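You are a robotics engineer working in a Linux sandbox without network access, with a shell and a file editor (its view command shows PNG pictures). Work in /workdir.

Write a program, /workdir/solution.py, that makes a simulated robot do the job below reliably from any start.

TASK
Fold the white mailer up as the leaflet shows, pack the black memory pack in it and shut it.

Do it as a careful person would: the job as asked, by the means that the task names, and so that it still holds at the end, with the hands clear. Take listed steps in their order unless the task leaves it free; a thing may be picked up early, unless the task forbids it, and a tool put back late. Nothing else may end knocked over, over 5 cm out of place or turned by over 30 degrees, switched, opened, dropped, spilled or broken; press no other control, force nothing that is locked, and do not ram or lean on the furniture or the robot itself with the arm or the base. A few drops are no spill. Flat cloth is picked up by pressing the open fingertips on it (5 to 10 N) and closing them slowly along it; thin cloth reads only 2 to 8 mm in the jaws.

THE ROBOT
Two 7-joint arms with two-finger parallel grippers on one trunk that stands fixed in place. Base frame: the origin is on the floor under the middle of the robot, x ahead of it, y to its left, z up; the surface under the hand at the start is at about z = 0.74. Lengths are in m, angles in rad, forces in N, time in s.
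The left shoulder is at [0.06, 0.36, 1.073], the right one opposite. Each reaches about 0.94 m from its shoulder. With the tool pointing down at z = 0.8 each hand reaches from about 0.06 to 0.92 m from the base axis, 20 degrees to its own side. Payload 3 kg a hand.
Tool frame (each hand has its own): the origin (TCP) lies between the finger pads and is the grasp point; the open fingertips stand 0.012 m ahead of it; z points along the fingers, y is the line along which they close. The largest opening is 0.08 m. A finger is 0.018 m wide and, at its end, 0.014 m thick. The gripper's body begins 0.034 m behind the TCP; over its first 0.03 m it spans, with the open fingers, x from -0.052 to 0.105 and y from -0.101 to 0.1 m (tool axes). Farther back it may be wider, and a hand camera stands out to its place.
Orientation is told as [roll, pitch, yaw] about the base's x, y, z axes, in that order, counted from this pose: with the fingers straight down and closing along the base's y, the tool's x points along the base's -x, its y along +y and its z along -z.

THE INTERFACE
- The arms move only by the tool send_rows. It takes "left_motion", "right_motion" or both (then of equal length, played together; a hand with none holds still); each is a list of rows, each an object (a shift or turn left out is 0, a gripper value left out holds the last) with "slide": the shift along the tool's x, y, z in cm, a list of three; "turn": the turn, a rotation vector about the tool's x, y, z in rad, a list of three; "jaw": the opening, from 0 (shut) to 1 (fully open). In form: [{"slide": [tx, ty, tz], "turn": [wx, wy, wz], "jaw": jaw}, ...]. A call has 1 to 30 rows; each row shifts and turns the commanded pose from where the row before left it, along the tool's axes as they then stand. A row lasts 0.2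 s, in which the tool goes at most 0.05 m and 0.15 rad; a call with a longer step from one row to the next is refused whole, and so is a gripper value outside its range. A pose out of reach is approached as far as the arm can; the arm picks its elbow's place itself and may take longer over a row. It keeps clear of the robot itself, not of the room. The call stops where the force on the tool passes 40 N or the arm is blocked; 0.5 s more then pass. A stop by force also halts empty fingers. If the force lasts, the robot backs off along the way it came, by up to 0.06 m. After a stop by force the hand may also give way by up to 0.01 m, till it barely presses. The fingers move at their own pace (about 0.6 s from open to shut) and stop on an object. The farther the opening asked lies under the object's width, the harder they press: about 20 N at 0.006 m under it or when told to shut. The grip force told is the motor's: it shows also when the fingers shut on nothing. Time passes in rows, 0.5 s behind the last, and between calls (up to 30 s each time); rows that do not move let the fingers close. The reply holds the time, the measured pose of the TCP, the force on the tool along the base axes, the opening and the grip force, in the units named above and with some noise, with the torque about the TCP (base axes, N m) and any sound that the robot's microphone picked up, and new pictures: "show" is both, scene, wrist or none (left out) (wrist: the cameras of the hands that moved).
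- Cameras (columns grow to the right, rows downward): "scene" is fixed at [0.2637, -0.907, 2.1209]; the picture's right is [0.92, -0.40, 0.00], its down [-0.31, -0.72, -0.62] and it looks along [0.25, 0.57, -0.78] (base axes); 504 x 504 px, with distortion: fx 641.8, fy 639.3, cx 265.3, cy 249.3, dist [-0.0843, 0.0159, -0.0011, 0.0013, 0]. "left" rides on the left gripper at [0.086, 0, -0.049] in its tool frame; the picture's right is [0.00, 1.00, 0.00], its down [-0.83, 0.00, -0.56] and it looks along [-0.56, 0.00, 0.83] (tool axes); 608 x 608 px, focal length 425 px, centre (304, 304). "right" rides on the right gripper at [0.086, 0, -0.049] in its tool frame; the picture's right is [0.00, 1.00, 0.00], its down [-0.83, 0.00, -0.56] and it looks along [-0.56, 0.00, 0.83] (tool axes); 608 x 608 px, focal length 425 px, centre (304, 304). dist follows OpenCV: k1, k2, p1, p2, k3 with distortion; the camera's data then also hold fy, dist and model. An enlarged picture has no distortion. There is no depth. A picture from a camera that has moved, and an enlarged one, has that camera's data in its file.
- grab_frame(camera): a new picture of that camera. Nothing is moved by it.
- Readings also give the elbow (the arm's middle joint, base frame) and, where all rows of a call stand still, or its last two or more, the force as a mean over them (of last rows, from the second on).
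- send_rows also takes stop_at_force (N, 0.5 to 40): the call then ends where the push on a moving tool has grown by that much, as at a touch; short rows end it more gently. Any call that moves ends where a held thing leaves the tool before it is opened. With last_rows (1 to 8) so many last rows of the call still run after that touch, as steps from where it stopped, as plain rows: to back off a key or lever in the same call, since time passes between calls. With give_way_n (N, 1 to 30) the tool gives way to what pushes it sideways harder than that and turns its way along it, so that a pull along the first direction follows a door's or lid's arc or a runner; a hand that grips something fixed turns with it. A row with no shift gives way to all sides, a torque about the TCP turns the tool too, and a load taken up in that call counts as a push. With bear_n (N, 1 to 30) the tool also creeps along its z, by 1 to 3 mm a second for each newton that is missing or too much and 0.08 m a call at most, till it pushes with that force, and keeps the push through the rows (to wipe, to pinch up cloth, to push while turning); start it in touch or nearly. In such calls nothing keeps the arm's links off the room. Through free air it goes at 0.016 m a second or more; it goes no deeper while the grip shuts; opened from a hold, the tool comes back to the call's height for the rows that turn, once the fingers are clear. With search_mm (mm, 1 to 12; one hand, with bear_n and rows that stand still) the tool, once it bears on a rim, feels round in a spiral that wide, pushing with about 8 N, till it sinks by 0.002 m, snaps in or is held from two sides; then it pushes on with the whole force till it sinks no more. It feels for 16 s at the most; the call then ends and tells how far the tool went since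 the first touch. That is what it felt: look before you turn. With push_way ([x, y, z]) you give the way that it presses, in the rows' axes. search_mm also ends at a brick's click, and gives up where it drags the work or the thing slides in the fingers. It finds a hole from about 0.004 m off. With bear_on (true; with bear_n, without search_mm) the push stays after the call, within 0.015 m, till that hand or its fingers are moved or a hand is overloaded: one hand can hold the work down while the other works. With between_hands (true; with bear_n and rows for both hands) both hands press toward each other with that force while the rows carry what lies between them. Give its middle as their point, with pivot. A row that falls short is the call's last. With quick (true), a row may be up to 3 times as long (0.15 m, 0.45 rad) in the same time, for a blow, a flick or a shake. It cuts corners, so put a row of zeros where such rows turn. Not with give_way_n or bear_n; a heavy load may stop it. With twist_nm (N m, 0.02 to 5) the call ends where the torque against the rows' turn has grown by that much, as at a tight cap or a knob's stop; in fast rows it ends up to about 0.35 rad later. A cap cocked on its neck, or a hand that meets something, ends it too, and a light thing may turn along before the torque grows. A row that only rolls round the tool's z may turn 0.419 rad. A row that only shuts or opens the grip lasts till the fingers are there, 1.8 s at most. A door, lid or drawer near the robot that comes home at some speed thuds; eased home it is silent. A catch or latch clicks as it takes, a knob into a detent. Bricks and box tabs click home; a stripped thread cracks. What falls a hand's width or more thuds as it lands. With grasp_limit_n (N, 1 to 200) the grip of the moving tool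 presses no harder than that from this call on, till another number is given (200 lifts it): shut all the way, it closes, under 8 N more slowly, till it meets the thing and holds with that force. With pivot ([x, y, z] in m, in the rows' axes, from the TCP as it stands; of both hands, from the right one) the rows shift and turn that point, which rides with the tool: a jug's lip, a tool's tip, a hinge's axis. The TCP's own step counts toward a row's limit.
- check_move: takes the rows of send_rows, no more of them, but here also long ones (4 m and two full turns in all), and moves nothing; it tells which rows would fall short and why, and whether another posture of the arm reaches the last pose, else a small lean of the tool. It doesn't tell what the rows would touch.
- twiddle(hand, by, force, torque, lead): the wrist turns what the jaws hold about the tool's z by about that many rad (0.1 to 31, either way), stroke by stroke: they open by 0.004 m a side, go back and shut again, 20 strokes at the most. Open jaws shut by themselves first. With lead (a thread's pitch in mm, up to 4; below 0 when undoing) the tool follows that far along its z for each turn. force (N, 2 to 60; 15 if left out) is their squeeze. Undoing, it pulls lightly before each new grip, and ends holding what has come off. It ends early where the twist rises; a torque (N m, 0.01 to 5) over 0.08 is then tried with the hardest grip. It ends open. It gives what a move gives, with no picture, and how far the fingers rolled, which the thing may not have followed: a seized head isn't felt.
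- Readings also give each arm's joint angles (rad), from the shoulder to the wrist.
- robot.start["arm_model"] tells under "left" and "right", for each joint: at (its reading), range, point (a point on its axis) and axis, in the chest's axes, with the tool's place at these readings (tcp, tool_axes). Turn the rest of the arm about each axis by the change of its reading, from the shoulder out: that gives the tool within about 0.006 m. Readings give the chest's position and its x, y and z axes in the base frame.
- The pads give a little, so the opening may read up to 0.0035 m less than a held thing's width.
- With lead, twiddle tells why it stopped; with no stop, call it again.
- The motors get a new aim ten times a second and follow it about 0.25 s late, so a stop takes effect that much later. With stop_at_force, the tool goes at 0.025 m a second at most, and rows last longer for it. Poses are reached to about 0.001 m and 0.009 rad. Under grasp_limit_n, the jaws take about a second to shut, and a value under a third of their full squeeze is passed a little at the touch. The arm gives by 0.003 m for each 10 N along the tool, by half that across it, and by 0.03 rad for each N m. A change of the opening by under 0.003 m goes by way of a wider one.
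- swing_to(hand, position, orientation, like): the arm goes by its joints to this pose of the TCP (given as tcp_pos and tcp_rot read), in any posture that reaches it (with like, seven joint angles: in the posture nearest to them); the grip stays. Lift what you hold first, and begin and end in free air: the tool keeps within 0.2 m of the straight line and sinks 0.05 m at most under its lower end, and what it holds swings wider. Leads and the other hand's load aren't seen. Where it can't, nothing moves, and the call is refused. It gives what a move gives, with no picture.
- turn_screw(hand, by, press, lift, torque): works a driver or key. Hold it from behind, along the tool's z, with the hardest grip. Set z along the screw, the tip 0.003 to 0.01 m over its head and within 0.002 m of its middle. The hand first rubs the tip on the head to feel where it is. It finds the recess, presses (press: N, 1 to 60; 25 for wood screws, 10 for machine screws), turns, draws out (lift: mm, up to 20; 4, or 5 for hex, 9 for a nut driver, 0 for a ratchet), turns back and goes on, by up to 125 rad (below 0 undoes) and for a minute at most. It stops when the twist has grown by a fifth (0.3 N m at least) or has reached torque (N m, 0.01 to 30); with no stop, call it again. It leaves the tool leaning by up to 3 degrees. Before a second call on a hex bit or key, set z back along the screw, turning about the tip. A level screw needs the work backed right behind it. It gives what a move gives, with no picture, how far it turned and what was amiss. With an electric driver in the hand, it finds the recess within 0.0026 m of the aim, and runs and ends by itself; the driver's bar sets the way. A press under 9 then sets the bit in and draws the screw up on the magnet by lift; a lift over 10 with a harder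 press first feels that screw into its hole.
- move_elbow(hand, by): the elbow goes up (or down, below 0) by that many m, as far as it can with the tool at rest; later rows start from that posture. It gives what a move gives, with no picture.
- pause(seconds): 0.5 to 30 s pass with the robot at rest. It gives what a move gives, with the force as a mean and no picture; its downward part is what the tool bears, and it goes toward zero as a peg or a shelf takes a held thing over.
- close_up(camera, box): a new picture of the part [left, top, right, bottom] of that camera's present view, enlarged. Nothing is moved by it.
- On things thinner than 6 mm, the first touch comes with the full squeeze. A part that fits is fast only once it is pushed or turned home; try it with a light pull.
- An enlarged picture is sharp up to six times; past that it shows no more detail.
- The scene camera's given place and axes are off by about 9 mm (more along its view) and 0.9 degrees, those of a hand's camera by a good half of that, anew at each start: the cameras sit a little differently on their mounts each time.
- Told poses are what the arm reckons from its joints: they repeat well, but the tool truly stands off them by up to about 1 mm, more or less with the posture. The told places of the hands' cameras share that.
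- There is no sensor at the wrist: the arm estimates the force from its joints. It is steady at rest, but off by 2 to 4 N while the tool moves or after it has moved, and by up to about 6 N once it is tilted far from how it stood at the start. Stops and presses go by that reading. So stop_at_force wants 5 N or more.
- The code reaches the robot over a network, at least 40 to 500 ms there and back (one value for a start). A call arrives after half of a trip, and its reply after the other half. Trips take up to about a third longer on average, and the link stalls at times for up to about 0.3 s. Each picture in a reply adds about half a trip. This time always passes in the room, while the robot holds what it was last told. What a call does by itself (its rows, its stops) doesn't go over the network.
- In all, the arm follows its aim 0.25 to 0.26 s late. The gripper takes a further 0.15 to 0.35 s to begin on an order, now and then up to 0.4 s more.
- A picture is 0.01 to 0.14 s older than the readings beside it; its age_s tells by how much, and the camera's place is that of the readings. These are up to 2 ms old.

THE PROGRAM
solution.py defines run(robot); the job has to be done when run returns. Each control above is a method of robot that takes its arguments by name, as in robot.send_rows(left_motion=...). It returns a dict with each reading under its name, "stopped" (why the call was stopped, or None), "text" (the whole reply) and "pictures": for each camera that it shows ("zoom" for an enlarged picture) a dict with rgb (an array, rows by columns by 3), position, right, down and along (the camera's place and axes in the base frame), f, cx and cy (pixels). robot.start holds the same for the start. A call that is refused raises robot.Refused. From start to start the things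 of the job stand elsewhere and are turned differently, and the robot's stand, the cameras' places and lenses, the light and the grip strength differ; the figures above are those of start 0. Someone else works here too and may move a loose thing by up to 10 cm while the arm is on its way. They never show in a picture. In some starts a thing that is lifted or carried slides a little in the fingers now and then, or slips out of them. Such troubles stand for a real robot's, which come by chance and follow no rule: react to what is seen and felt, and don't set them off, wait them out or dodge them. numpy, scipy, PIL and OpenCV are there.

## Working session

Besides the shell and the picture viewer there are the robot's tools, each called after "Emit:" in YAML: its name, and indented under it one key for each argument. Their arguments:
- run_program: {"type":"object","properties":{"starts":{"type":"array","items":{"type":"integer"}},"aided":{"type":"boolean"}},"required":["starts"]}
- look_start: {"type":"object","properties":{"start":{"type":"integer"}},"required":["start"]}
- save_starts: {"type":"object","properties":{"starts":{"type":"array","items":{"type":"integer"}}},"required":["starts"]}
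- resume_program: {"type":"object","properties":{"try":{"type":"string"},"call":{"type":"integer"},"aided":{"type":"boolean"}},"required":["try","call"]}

Start 0 reads:
clock: 0.0
left_tcp_pos: [0.595, 0.3197, 1.0009]
left_tcp_rot: [0.0, -0.002, 0.0]
left_force: [0.0, 0.0, 0.0]
left_moment: [0.0, 0.0, 0.0]
left_opening: 0.08
left_finger_force: 0.0
left_joint angles: [0.08, 0.049, -0.005, 2.201, 0.0, 0.89, 0.075]
left_elbow: [0.157, 0.3531, 1.385]
right_tcp_pos: [0.5024, -0.1327, 0.9997]
right_tcp_rot: [0.0, 0.0, 0.0]
right_force: [0.0, 0.0, 0.0]
right_moment: [0.0, 0.0, 0.0]
right_opening: 0.08
right_finger_force: 0.0
right_joint angles: [0.394, -0.059, 0.079, 2.337, 0.007, 0.864, 0.469]
right_elbow: [0.1161, -0.33, 1.3928]
chest position: [-0.0001, 0.0, 1.0732]
chest axes: [[1.0, 0.0004, 0.0], [-0.0004, 1.0, 0.0], [0.0, 0.0, 1.0]]
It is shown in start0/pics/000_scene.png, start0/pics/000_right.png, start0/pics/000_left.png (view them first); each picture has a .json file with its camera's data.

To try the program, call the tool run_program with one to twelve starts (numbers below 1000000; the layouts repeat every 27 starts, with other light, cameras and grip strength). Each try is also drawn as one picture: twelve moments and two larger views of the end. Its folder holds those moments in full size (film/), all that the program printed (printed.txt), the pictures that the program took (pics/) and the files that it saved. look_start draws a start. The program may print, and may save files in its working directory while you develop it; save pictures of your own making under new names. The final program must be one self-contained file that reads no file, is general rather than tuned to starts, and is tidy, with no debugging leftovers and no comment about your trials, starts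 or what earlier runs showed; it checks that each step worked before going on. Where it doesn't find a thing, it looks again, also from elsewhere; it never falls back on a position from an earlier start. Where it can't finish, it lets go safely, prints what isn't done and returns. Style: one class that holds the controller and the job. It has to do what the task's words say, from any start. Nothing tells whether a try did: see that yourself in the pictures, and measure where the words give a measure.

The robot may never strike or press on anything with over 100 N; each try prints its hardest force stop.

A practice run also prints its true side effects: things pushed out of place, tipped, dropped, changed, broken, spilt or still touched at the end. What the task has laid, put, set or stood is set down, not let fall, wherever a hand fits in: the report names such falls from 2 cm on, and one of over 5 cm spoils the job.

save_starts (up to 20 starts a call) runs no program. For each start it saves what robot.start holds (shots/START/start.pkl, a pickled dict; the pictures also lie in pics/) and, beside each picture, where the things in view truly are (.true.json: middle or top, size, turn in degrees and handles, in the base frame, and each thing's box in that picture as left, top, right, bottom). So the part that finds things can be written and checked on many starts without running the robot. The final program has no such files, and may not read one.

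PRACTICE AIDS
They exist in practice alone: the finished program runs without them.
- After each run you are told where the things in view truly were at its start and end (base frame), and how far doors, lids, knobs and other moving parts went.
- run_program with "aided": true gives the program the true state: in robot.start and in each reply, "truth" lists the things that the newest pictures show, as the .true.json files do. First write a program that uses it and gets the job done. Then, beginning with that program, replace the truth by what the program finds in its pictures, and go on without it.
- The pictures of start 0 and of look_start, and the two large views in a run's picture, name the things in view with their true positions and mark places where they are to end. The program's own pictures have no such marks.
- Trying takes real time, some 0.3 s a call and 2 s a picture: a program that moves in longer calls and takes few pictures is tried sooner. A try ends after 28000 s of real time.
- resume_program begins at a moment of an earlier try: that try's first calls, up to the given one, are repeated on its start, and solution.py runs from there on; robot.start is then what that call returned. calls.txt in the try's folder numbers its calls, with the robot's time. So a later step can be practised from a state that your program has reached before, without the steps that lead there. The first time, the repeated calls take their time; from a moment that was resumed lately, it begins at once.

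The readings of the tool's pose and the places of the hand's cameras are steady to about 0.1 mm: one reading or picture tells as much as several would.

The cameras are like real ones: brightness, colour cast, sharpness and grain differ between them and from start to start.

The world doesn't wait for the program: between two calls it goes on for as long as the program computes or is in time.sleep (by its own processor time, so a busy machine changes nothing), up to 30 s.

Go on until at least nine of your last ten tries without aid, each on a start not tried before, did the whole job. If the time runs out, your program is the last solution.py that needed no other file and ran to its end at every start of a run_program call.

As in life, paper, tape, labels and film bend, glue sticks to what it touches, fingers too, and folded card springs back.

```bash
cd /workdir; ls -laR . | head -50; for f in start0/pics/*.json; do echo $f; cat $f; echo; done; nproc; free -g; python3 -V
```

```text
.:
total 16
drwxr-xr-x  4 agent agent 4096 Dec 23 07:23 .
drwxr-xr-x 22 root  root  4096 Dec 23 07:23 ..
drwxr-xr-x  2 agent agent 4096 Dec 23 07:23 pics
drwxr-xr-x  3 agent agent 4096 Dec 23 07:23 start0

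./pics:
total 8
drwxr-xr-x 2 agent agent 4096 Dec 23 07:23 .
drwxr-xr-x 4 agent agent 4096 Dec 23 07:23 ..

./start0:
total 12
drwxr-xr-x 3 agent agent 4096 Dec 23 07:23 .
drwxr-xr-x 4 agent agent 4096 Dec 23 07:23 ..
drwxr-xr-x 2 agent agent 4096 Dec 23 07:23 pics

./start0/pics:
total 1336
drwxr-xr-x 2 agent agent   4096 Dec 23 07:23 .
drwxr-xr-x 3 agent agent   4096 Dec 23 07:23 ..
-rw-r--r-- 1 agent agent    195 Jan  1  1970 000_left.json
-rw-r--r-- 1 agent agent 459419 Jan  1  1970 000_left.png
-rw-r--r-- 1 agent agent    193 Jan  1  1970 000_right.json
-rw-r--r-- 1 agent agent 530696 Jan  1  1970 000_right.png
-rw-r--r-- 1 agent agent    276 Jan  1  1970 000_scene.json
-rw-r--r-- 1 agent agent 351073 Jan  1  1970 000_scene.png
start0/pics/000_left.json
{"position": [0.5082, 0.3214, 1.0492], "right": [0.0004, 1.0, 0.0008], "down": [0.8264, -0.0008, 0.5632], "along": [0.5632, 0.0005, -0.8264], "f": 425.0, "cx": 304.0, "cy": 304.0, "age_s": 0.017}
start0/pics/000_right.json
{"position": [0.4163, -0.1332, 1.0478], "right": [-0.001, 1.0, 0.0005], "down": [0.8272, 0.0005, 0.562], "along": [0.562, 0.0011, -0.8272], "f": 425.0, "cx": 304.0, "cy": 304.0, "age_s": 0.029}
start0/pics/000_scene.json
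{"position": [0.2637, -0.907, 2.1209], "right": [0.9177, -0.3972, 0.0], "down": [-0.3111, -0.7186, -0.622], "along": [0.2471, 0.5708, -0.7831], "f": 641.8, "cx": 265.3, "cy": 249.3, "fy": 639.3, "dist": [-0.0843, 0.0159, -0.0011, 0.0013, 0], "model": "radial", "age_s": 0.093}
2
               total        used        free      shared  buff/cache   available
Mem:               3           0           3           0           0           3
Swap:              0           0           0
Python 3.13.15
```

View /workdir/start0/pics/000_scene.png

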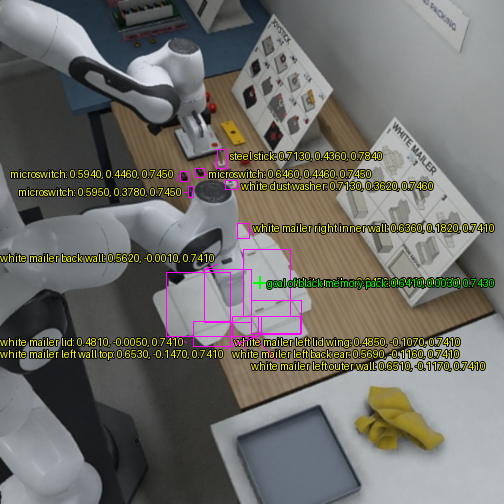

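View /workdir/start0/pics/000_right.png

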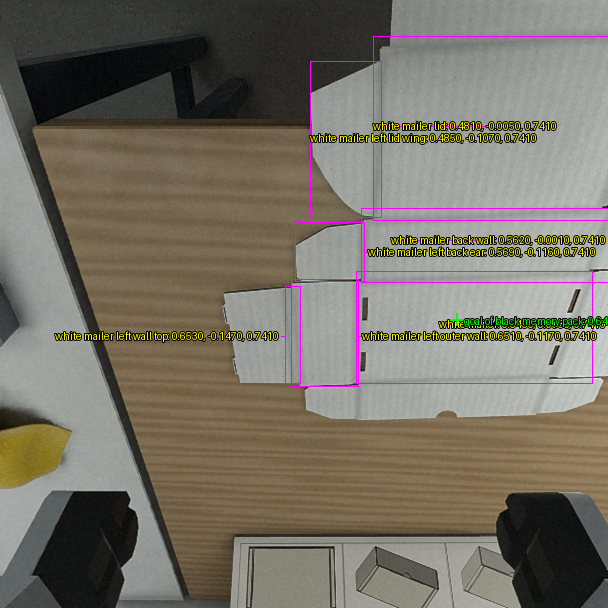

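View /workdir/start0/pics/000_left.png

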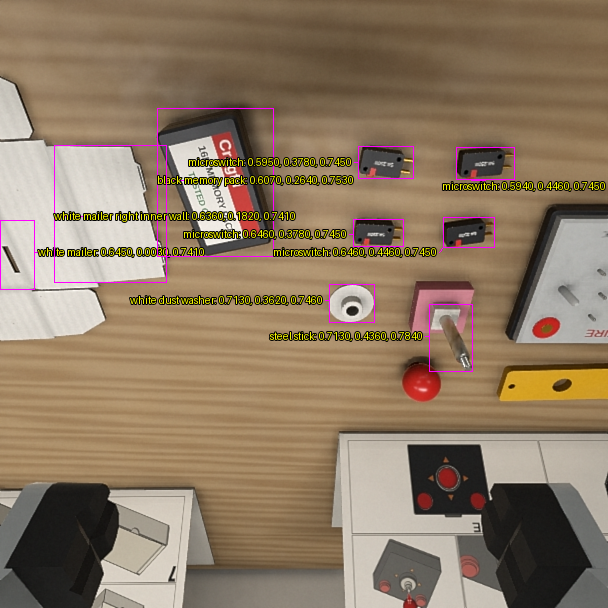

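Emit:
save_starts:
  starts: [0,1,2,3,4,5,6,7,8,9,10,11,12,13]

```text
shots/0: start.pkl, pics/000_scene.true.json, pics/000_right.true.json, pics/000_left.true.json
shots/1: start.pkl, pics/000_scene.true.json, pics/000_right.true.json, pics/000_left.true.json
shots/2: start.pkl, pics/000_scene.true.json, pics/000_right.true.json, pics/000_left.true.json
shots/3: start.pkl, pics/000_scene.true.json, pics/000_right.true.json, pics/000_left.true.json
shots/4: start.pkl, pics/000_scene.true.json, pics/000_right.true.json, pics/000_left.true.json
shots/5: start.pkl, pics/000_scene.true.json, pics/000_right.true.json, pics/000_left.true.json
shots/6: start.pkl, pics/000_scene.true.json, pics/000_right.true.json, pics/000_left.true.json
shots/7: start.pkl, pics/000_scene.true.json, pics/000_right.true.json, pics/000_left.true.json
shots/8: start.pkl, pics/000_scene.true.json, pics/000_right.true.json, pics/000_left.true.json
shots/9: start.pkl, pics/000_scene.true.json, pics/000_right.true.json, pics/000_left.true.json
shots/10: start.pkl, pics/000_scene.true.json, pics/000_right.true.json, pics/000_left.true.json
shots/11: start.pkl, pics/000_scene.true.json, pics/000_right.true.json, pics/000_left.true.json
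shots/12: start.pkl, pics/000_scene.true.json, pics/000_right.true.json, pics/000_left.true.json
shots/13: start.pkl, pics/000_scene.true.json, pics/000_right.true.json, pics/000_left.true.json
```

```bash
cd /workdir; ls -R shots | head -40; cat shots/0/pics/*right*.true.json; python3 -c "
import pickle
d=pickle.load(open('shots/0/start.pkl','rb'))
for k,v in d.items():
    if k!='pictures': print(k, v)
"; pip list 2>/dev/null
```

```text
shots:
0
1
10
11
12
13
2
3
4
5
6
7
8
9

shots/0:
pics
start.pkl

shots/0/pics:
000_left.json
000_left.png
000_left.true.json
000_right.json
000_right.png
000_right.true.json
000_scene.json
000_scene.png
000_scene.true.json

shots/1:
pics
start.pkl

shots/1/pics:
000_left.json
000_left.png
000_left.true.json
000_right.json
{"time_s": 0.0, "things": [{"name": "white mailer", "centre": [0.645, 0.003, 0.741], "size": [0.186, 0.113, 0.003], "yaw": 93.0, "tilt": 0, "foot_top_z": [0.74, 0.743], "box": [356, 271, 592, 383]}, {"name": "black memory pack", "centre": [0.607, 0.264, 0.753], "size": [0.088, 0.052, 0.026], "yaw": 13.0, "tilt": 0, "foot_top_z": [0.74, 0.766]}, {"name": "white mailer inside", "top": [0.641, 0.003, 0.743], "size": [0.142, 0.086], "yaw": 93.0}, {"name": "white mailer left lid wing", "centre": [0.485, -0.107, 0.741], "handles": [[0.474, -0.124, 0.741]], "moves": "turns", "axis": [-1.0, -0.05, 0.0], "pivot": [0.487, -0.087, 0.741], "now": 0.0, "shut_open": [90.0, 0.0], "box": [310, 61, 381, 217]}, {"name": "microswitch", "centre": [0.595, 0.378, 0.745], "size": [0.035, 0.019, 0.01], "yaw": -97.0, "tilt": 0, "foot_top_z": [0.74, 0.75]}, {"name": "microswitch", "centre": [0.646, 0.378, 0.745], "size": [0.035, 0.019, 0.01], "yaw": -93.0, "tilt": 0, "foot_top_z": [0.74, 0.75]}, {"name": "white mailer left back ear", "centre":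 [0.569, -0.116, 0.741], "handles": [[0.574, -0.135, 0.741]], "moves": "turns", "axis": [-1.0, -0.05, 0.0], "pivot": [0.566, -0.091, 0.741], "now": 0.0, "shut_open": [90.0, 0.0], "box": [295, 222, 364, 281]}, {"name": "steel stick", "centre": [0.713, 0.436, 0.784], "size": [0.02, 0.02, 0.076], "yaw": -90.0, "tilt": 0, "foot_top_z": [0.746, 0.822]}, {"name": "microswitch", "centre": [0.594, 0.446, 0.745], "size": [0.035, 0.019, 0.01], "yaw": -86.0, "tilt": 0, "foot_top_z": [0.74, 0.75]}, {"name": "white dust washer", "centre": [0.713, 0.362, 0.746], "size": [0.038, 0.038, 0.012], "yaw": 90.0, "tilt": 0, "foot_top_z": [0.74, 0.752]}, {"name": "microswitch", "centre": [0.646, 0.446, 0.745], "size": [0.035, 0.019, 0.01], "yaw": -81.0, "tilt": 0, "foot_top_z": [0.74, 0.75]}, {"name": "white mailer lid", "centre": [0.481, -0.005, 0.741], "moves": "turns", "axis": [-0.05, 1.0, 0.0], "pivot": [0.536, -0.003, 0.741], "now": -0.0, "shut_open": [90.0, 0.0], "box": [373, 36, 608, 220]}, {"name": "white mailer back wall", "centre": [0.562, -0.001, 0.741], "moves": "turns", "axis": [-0.05, 1.0, 0.0], "pivot": [0.589, 0.0, 0.741], "now": -0.0, "shut_open": [90.0, 0.0], "box": [361, 208, 608, 282]}, {"name": "white mailer right inner wall", "centre": [0.636, 0.182, 0.741], "handles": [[0.635, 0.2, 0.741]], "moves": "turns", "axis": [1.0, 0.05, 0.0], "pivot": [0.638, 0.156, 0.741], "now": 0.0, "shut_open": [90.0, 0.0]}, {"name": "white mailer left outer wall", "centre": [0.651, -0.117, 0.741], "moves": "turns", "axis": [-1.0, -0.05, 0.0], "pivot": [0.65, -0.09, 0.741], "now": -0.0, "shut_open": [90.0, 0.0], "box": [291, 279, 358, 386]}, {"name": "white mailer left wall top", "centre": [0.653, -0.147, 0.741], "moves": "turns", "axis": [-1.0, -0.05, 0.0], "pivot": [0.653, -0.143, 0.741], "now":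 0.0, "shut_open": [90.0, 0.0], "box": [285, 286, 300, 383]}]}stopped None
text clock: 0.0
left_tcp_pos: [0.595, 0.3197, 1.0009]
left_tcp_rot: [0.0, -0.002, 0.0]
left_force: [0.0, 0.0, 0.0]
left_moment: [0.0, 0.0, 0.0]
left_opening: 0.08
left_finger_force: 0.0
left_joint angles: [0.08, 0.049, -0.005, 2.201, 0.0, 0.89, 0.075]
left_elbow: [0.157, 0.3531, 1.385]
right_tcp_pos: [0.5024, -0.1327, 0.9997]
right_tcp_rot: [0.0, 0.0, 0.0]
right_force: [0.0, 0.0, 0.0]
right_moment: [0.0, 0.0, 0.0]
right_opening: 0.08
right_finger_force: 0.0
right_joint angles: [0.394, -0.059, 0.079, 2.337, 0.007, 0.864, 0.469]
right_elbow: [0.1161, -0.33, 1.3928]
chest position: [-0.0001, 0.0, 1.0732]
chest axes: [[1.0, 0.0004, 0.0], [-0.0004, 1.0, 0.0], [0.0, 0.0, 1.0]]
clock 0.0
left_tcp_pos [0.595, 0.3197, 1.0009]
left_tcp_rot [0.0, -0.002, 0.0]
left_force [0.0, 0.0, 0.0]
left_moment [0.0, 0.0, 0.0]
left_opening 0.08
left_finger_force 0.0
left_joint angles [0.08, 0.049, -0.005, 2.201, 0.0, 0.89, 0.075]
left_elbow [0.157, 0.3531, 1.385]
right_tcp_pos [0.5024, -0.1327, 0.9997]
right_tcp_rot [0.0, 0.0, 0.0]
right_force [0.0, 0.0, 0.0]
right_moment [0.0, 0.0, 0.0]
right_opening 0.08
right_finger_force 0.0
right_joint angles [0.394, -0.059, 0.079, 2.337, 0.007, 0.864, 0.469]
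right_elbow [0.1161, -0.33, 1.3928]
chest position [-0.0001, 0.0, 1.0732]
chest axes [[1.0, 0.0004, 0.0], [-0.0004, 1.0, 0.0], [0.0, 0.0, 1.0]]
arm_model {'left': {'at': [0.08011, 0.04817, -0.00454, 2.20138, -0.00017, 0.89099, 0.07435], 'range': [[-2.86234, 2.86234], [-1.72788, 1.72788], [-2.86234, 2.86234], [0.10472, 3.03687], [-2.86234, 2.86234], [-0.57596, 3.12414], [-3.64774, 2.07694]], 'point': [[0.06, 0.36, 0.0], [0.06, 0.36, 0.0], [0.0751, 0.3588, 0.3156], [0.1573, 0.3526, 0.3117], [0.507, 0.3262, 0.1348], [0.507, 0.3262, 0.1348], [0.5949, 0.3195, 0.0279]], 'axis': [[0.0, 0.0, -1.0], [0.08, 0.9968, 0.0], [-0.0479, 0.0038, -0.9988], [0.0754, 0.9972, 0.0002], [-0.7762, 0.0586, 0.6278], [0.0756, 0.9971, 0.0004], [-0.0011, -0.0003, 1.0]], 'slides': [False, False, False, False, False, False, False], 'tcp': [0.595, 0.3196, -0.0721], 'tool_axes': [[-1.0, 0.0013, -0.0011], [0.0013, 1.0, 0.0003], [0.0011, 0.0003, -1.0]]}, 'right': {'at': [0.39479, -0.05882, 0.07889, 2.3363, 0.00628, 0.86411, 0.46914], 'range': [[-2.86234, 2.86234], [-1.72788, 1.72788], [-2.86234, 2.86234], [0.10472, 3.03687], [-2.86234, 2.86234], [-0.57596, 3.12414], [-3.64774, 2.07694]], 'point': [[0.06, -0.36, 0.0], [0.06, -0.36, 0.0], [0.0429, -0.3671, 0.3155], [0.1162, -0.3296, 0.3203], [0.4241, -0.1727, 0.1336], [0.4241, -0.1727, 0.1336], [0.5025, -0.1329, 0.0266]], 'axis': [[0.0, 0.0, 1.0], [-0.3847, 0.9231, 0.0], [-0.0542, -0.0226, 0.9983], [-0.4561, 0.8899, -0.0046], [0.678, 0.3441, -0.6495], [-0.4525, 0.8918, 0.0001], [-0.0003, 0.0, -1.0]], 'slides': [False, False, False, False, False, False, False], 'tcp': [0.5025, -0.1329, -0.0734], 'tool_axes': [[-1.0, -0.0004, 0.0003], [-0.0004, 1.0, 0.0], [-0.0003, 0.0, -1.0]]}}
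```

Emit:
save_starts:
  starts: [14,15,16,17,18,19,20,21,22,23,24,25,26]

```text
shots/14: start.pkl, pics/000_scene.true.json, pics/000_right.true.json, pics/000_left.true.json
shots/15: start.pkl, pics/000_scene.true.json, pics/000_right.true.json, pics/000_left.true.json
shots/16: start.pkl, pics/000_scene.true.json, pics/000_right.true.json, pics/000_left.true.json
shots/17: start.pkl, pics/000_scene.true.json, pics/000_right.true.json, pics/000_left.true.json
shots/18: start.pkl, pics/000_scene.true.json, pics/000_right.true.json, pics/000_left.true.json
shots/19: start.pkl, pics/000_scene.true.json, pics/000_right.true.json, pics/000_left.true.json
shots/20: start.pkl, pics/000_scene.true.json, pics/000_right.true.json, pics/000_left.true.json
shots/21: start.pkl, pics/000_scene.true.json, pics/000_right.true.json, pics/000_left.true.json
shots/22: start.pkl, pics/000_scene.true.json, pics/000_right.true.json, pics/000_left.true.json
shots/23: start.pkl, pics/000_scene.true.json, pics/000_right.true.json, pics/000_left.true.json
shots/24: start.pkl, pics/000_scene.true.json, pics/000_right.true.json, pics/000_left.true.json
shots/25: start.pkl, pics/000_scene.true.json, pics/000_right.true.json, pics/000_left.true.json
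shots/26: start.pkl, pics/000_scene.true.json, pics/000_right.true.json, pics/000_left.true.json
```

```bash
cd /workdir; python3 - <<'E'
import json,glob,pickle
for s in range(27):
    th={}
    for c in ['scene','left','right']:
        try:
            for t in json.load(open(f'shots/{s}/pics/000_{c}.true.json'))['things']: th[t['name']]=t
        except Exception as e: print(e)
    d=pickle.load(open(f'shots/{s}/start.pkl','rb'))
    m=th.get('white mailer'); p=th.get('black memory pack')
    print(s, m and (m['centre'],m['size'],m['yaw']), p and (p['centre'],p['size'],p['yaw']), d['left_tcp_pos'], d['right_tcp_pos'], d['chest position'])
names=set()
for f in glob.glob('shots/*/pics/*.true.json'):
    for t in json.load(open(f))['things']: names.add(t['name'])
print(sorted(names))
E
python3 -m pip list 2>/dev/null; python3 -c "import cv2,scipy,numpy;print(cv2.__version__,scipy.__version__,numpy.__version__)"; python3 -c "import mujoco"; python3 -c "import matplotlib"
```

```text
0 ([0.645, 0.003, 0.741], [0.186, 0.113, 0.003], 93.0) ([0.607, 0.264, 0.753], [0.088, 0.052, 0.026], 13.0) [0.595, 0.3197, 1.0009] [0.5024, -0.1327, 0.9997] [-0.0001, 0.0, 1.0732]
1 ([0.515, -0.163, 0.741], [0.186, 0.113, 0.003], -112.0) ([0.671, 0.127, 0.753], [0.088, 0.052, 0.026], -149.0) [0.6709, 0.1499, 1.0465] [0.5247, -0.3303, 1.029] [0.0001, -0.0, 1.0729]
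2 ([0.535, -0.092, 0.741], [0.186, 0.113, 0.003], -70.0) ([0.568, 0.196, 0.753], [0.088, 0.052, 0.026], 103.0) [0.605, 0.285, 1.0257] [0.4694, -0.2118, 0.9812] [-0.0, -0.0, 1.0731]
3 ([0.609, -0.179, 0.741], [0.186, 0.113, 0.003], 151.0) ([0.567, 0.094, 0.753], [0.088, 0.052, 0.026], 168.0) [0.6364, 0.1995, 0.9909] [0.54, -0.3143, 1.0223] [-0.0, 0.0, 1.073]
4 ([0.509, -0.034, 0.741], [0.186, 0.113, 0.003], -86.0) ([0.559, 0.238, 0.753], [0.088, 0.052, 0.026], 174.0) [0.5938, 0.3353, 1.0021] [0.5207, -0.1303, 1.0155] [-0.0, 0.0001, 1.0731]
5 ([0.472, -0.108, 0.741], [0.186, 0.113, 0.003], -170.0) ([0.465, 0.084, 0.753], [0.088, 0.052, 0.026], -112.0) [0.5317, 0.113, 1.0461] [0.5146, -0.324, 1.0297] [-0.0001, 0.0001, 1.0729]
6 ([0.616, -0.159, 0.741], [0.186, 0.113, 0.003], -119.0) ([0.519, 0.146, 0.753], [0.088, 0.052, 0.026], 119.0) [0.6719, 0.1263, 1.0202] [0.4618, -0.2267, 1.0392] [-0.0, 0.0001, 1.0729]
7 ([0.499, -0.076, 0.741], [0.186, 0.113, 0.003], -103.0) ([0.61, 0.164, 0.753], [0.088, 0.052, 0.026], 77.0) [0.6531, 0.2322, 1.0425] [0.5056, -0.2488, 1.0793] [0.0001, 0.0001, 1.0729]
8 ([0.532, -0.033, 0.741], [0.186, 0.113, 0.003], -176.0) ([0.534, 0.125, 0.753], [0.088, 0.052, 0.026], -132.0) [0.5702, 0.2682, 1.0391] [0.5123, -0.1804, 1.0606] [0.0001, 0.0, 1.0728]
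9 ([0.583, -0.166, 0.741], [0.186, 0.113, 0.003], -47.0) ([0.581, 0.131, 0.753], [0.088, 0.052, 0.026], -34.0) [0.4061, 0.0604, 1.0755] [0.5072, -0.3219, 0.9743] [0.0001, 0.0, 1.073]
10 ([0.576, 0.022, 0.741], [0.186, 0.113, 0.003], 162.0) ([0.431, 0.258, 0.753], [0.088, 0.052, 0.026], 32.0) [0.5187, 0.3363, 1.0745] [0.6841, -0.1182, 1.0565] [-0.0, -0.0001, 1.0732]
11 ([0.524, -0.167, 0.741], [0.186, 0.113, 0.003], 160.0) ([0.647, 0.034, 0.753], [0.088, 0.052, 0.026], -32.0) [0.6008, 0.1366, 0.9742] [0.4809, -0.3167, 0.974] [0.0001, -0.0, 1.073]
12 ([0.472, -0.123, 0.741], [0.186, 0.113, 0.003], -100.0) ([0.448, 0.191, 0.753], [0.088, 0.052, 0.026], -105.0) [0.6005, 0.2107, 0.9846] [0.4981, -0.2167, 1.0075] [0.0, -0.0, 1.0732]
13 ([0.637, -0.237, 0.741], [0.186, 0.113, 0.003], -163.0) ([0.579, 0.109, 0.753], [0.088, 0.052, 0.026], -19.0) [0.4063, 0.0565, 1.075] [0.5162, -0.4447, 1.0129] [-0.0, 0.0001, 1.073]
14 ([0.628, -0.258, 0.741], [0.186, 0.113, 0.003], 46.0) ([0.788, 0.005, 0.753], [0.088, 0.052, 0.026], 179.0) [0.5249, 0.1063, 1.0031] [0.5386, -0.3795, 1.0011] [0.0001, 0.0001, 1.073]
15 ([0.614, -0.21, 0.741], [0.186, 0.113, 0.003], -123.0) ([0.605, 0.102, 0.753], [0.088, 0.052, 0.026], -60.0) [0.6669, 0.1136, 1.0766] [0.4823, -0.3305, 1.0408] [-0.0001, -0.0001, 1.0731]
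16 ([0.535, -0.226, 0.741], [0.186, 0.113, 0.003], -69.0) ([0.569, 0.096, 0.753], [0.088, 0.052, 0.026], 52.0) [0.5497, 0.13, 1.0034] [0.4403, -0.2773, 1.0266] [0.0001, 0.0001, 1.0729]
17 ([0.591, -0.177, 0.741], [0.186, 0.113, 0.003], 175.0) ([0.53, 0.088, 0.753], [0.088, 0.052, 0.026], -44.0) [0.6561, 0.1498, 0.9806] [0.5658, -0.3249, 1.0587] [-0.0, -0.0, 1.0728]
18 ([0.57, -0.038, 0.741], [0.186, 0.113, 0.003], -143.0) ([0.637, 0.205, 0.753], [0.088, 0.052, 0.026], 93.0) [0.4661, 0.2307, 1.0811] [0.4989, -0.1954, 1.0208] [-0.0, -0.0, 1.073]
19 ([0.523, -0.202, 0.741], [0.186, 0.113, 0.003], 162.0) ([0.618, 0.053, 0.753], [0.088, 0.052, 0.026], -127.0) [0.6045, 0.129, 1.0554] [0.4483, -0.3456, 1.0686] [0.0, -0.0001, 1.073]
20 ([0.588, -0.134, 0.741], [0.186, 0.113, 0.003], -28.0) ([0.444, 0.168, 0.753], [0.088, 0.052, 0.026], -55.0) [0.5836, 0.1522, 1.0528] [0.5611, -0.3391, 1.0171] [0.0001, 0.0001, 1.0732]
21 ([0.507, -0.101, 0.741], [0.186, 0.113, 0.003], -91.0) ([0.454, 0.156, 0.753], [0.088, 0.052, 0.026], 110.0) [0.6013, 0.1804, 1.0634] [0.5187, -0.2064, 1.0083] [0.0001, 0.0, 1.0731]
22 ([0.597, -0.253, 0.742], [0.186, 0.113, 0.003], -150.0) ([0.535, 0.048, 0.753], [0.088, 0.052, 0.026], -29.0) [0.5287, 0.044, 0.9848] [0.3938, -0.397, 1.0061] [0.0, -0.0001, 1.073]
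23 ([0.487, -0.066, 0.741], [0.186, 0.113, 0.003], -118.0) ([0.462, 0.175, 0.753], [0.088, 0.052, 0.026], 152.0) [0.6272, 0.2706, 0.9887] [0.6135, -0.2897, 1.0583] [-0.0001, 0.0001, 1.0731]
24 ([0.499, -0.156, 0.741], [0.186, 0.113, 0.003], -122.0) ([0.703, 0.018, 0.753], [0.088, 0.052, 0.026], 76.0) [0.4829, 0.0506, 0.978] [0.536, -0.4035, 0.9983] [0.0, 0.0001, 1.0732]
25 ([0.5, -0.09, 0.741], [0.186, 0.113, 0.003], -111.0) ([0.673, 0.083, 0.753], [0.088, 0.052, 0.026], 50.0) [0.6014, 0.2436, 1.0064] [0.5982, -0.261, 1.0187] [-0.0002, -0.0001, 1.0731]
26 ([0.594, -0.12, 0.741], [0.186, 0.113, 0.003], -178.0) ([0.563, 0.139, 0.753], [0.088, 0.052, 0.026], 50.0) [0.5107, 0.1794, 1.0147] [0.5174, -0.2222, 1.025] [0.0001, 0.0, 1.073]
['black memory pack', 'grey cloth tray', 'mailer leaflet', 'microswitch', 'pink stick holder', 'red ball knob', 'steel stick', 'white dust washer', 'white mailer', 'white mailer back wall', 'white mailer front wall', 'white mailer inside', 'white mailer left back ear', 'white mailer left front ear', 'white mailer left inner wall', 'white mailer left lid wing', 'white mailer left outer wall', 'white mailer left wall top', 'white mailer lid', 'white mailer right back ear', 'white mailer right front ear', 'white mailer right inner wall', 'white mailer right lid wing', 'white mailer right outer wall', 'white mailer right wall top', 'white mailer tuck flap', 'yellow polishing cloth']
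4.12.0 1.16.1 2.3.5Traceback (most recent call last):
  File "<string>", line 1, in <module>
    import matplotlib
ModuleNotFoundError: No module named 'matplotlib'
```

```bash
cd /workdir; python3 -c "import mujoco; print(mujoco.__version__)"; mkdir -p v; python3 - <<'E'
from PIL import Image, ImageDraw
import pickle
for k in range(3):
    im=Image.new('RGB',(504*3,504*3))
    for i in range(9):
        s=k*9+i
        d=pickle.load(open(f'shots/{s}/start.pkl','rb'))
        a=Image.fromarray(d['pictures']['scene']['rgb'])
        ImageDraw.Draw(a).text((5,5),str(s),fill=(255,255,0))
        im.paste(a,((i%3)*504,(i//3)*504))
    im.save(f'v/scenes{k}.png')
E
```

```text
3.10.0
```

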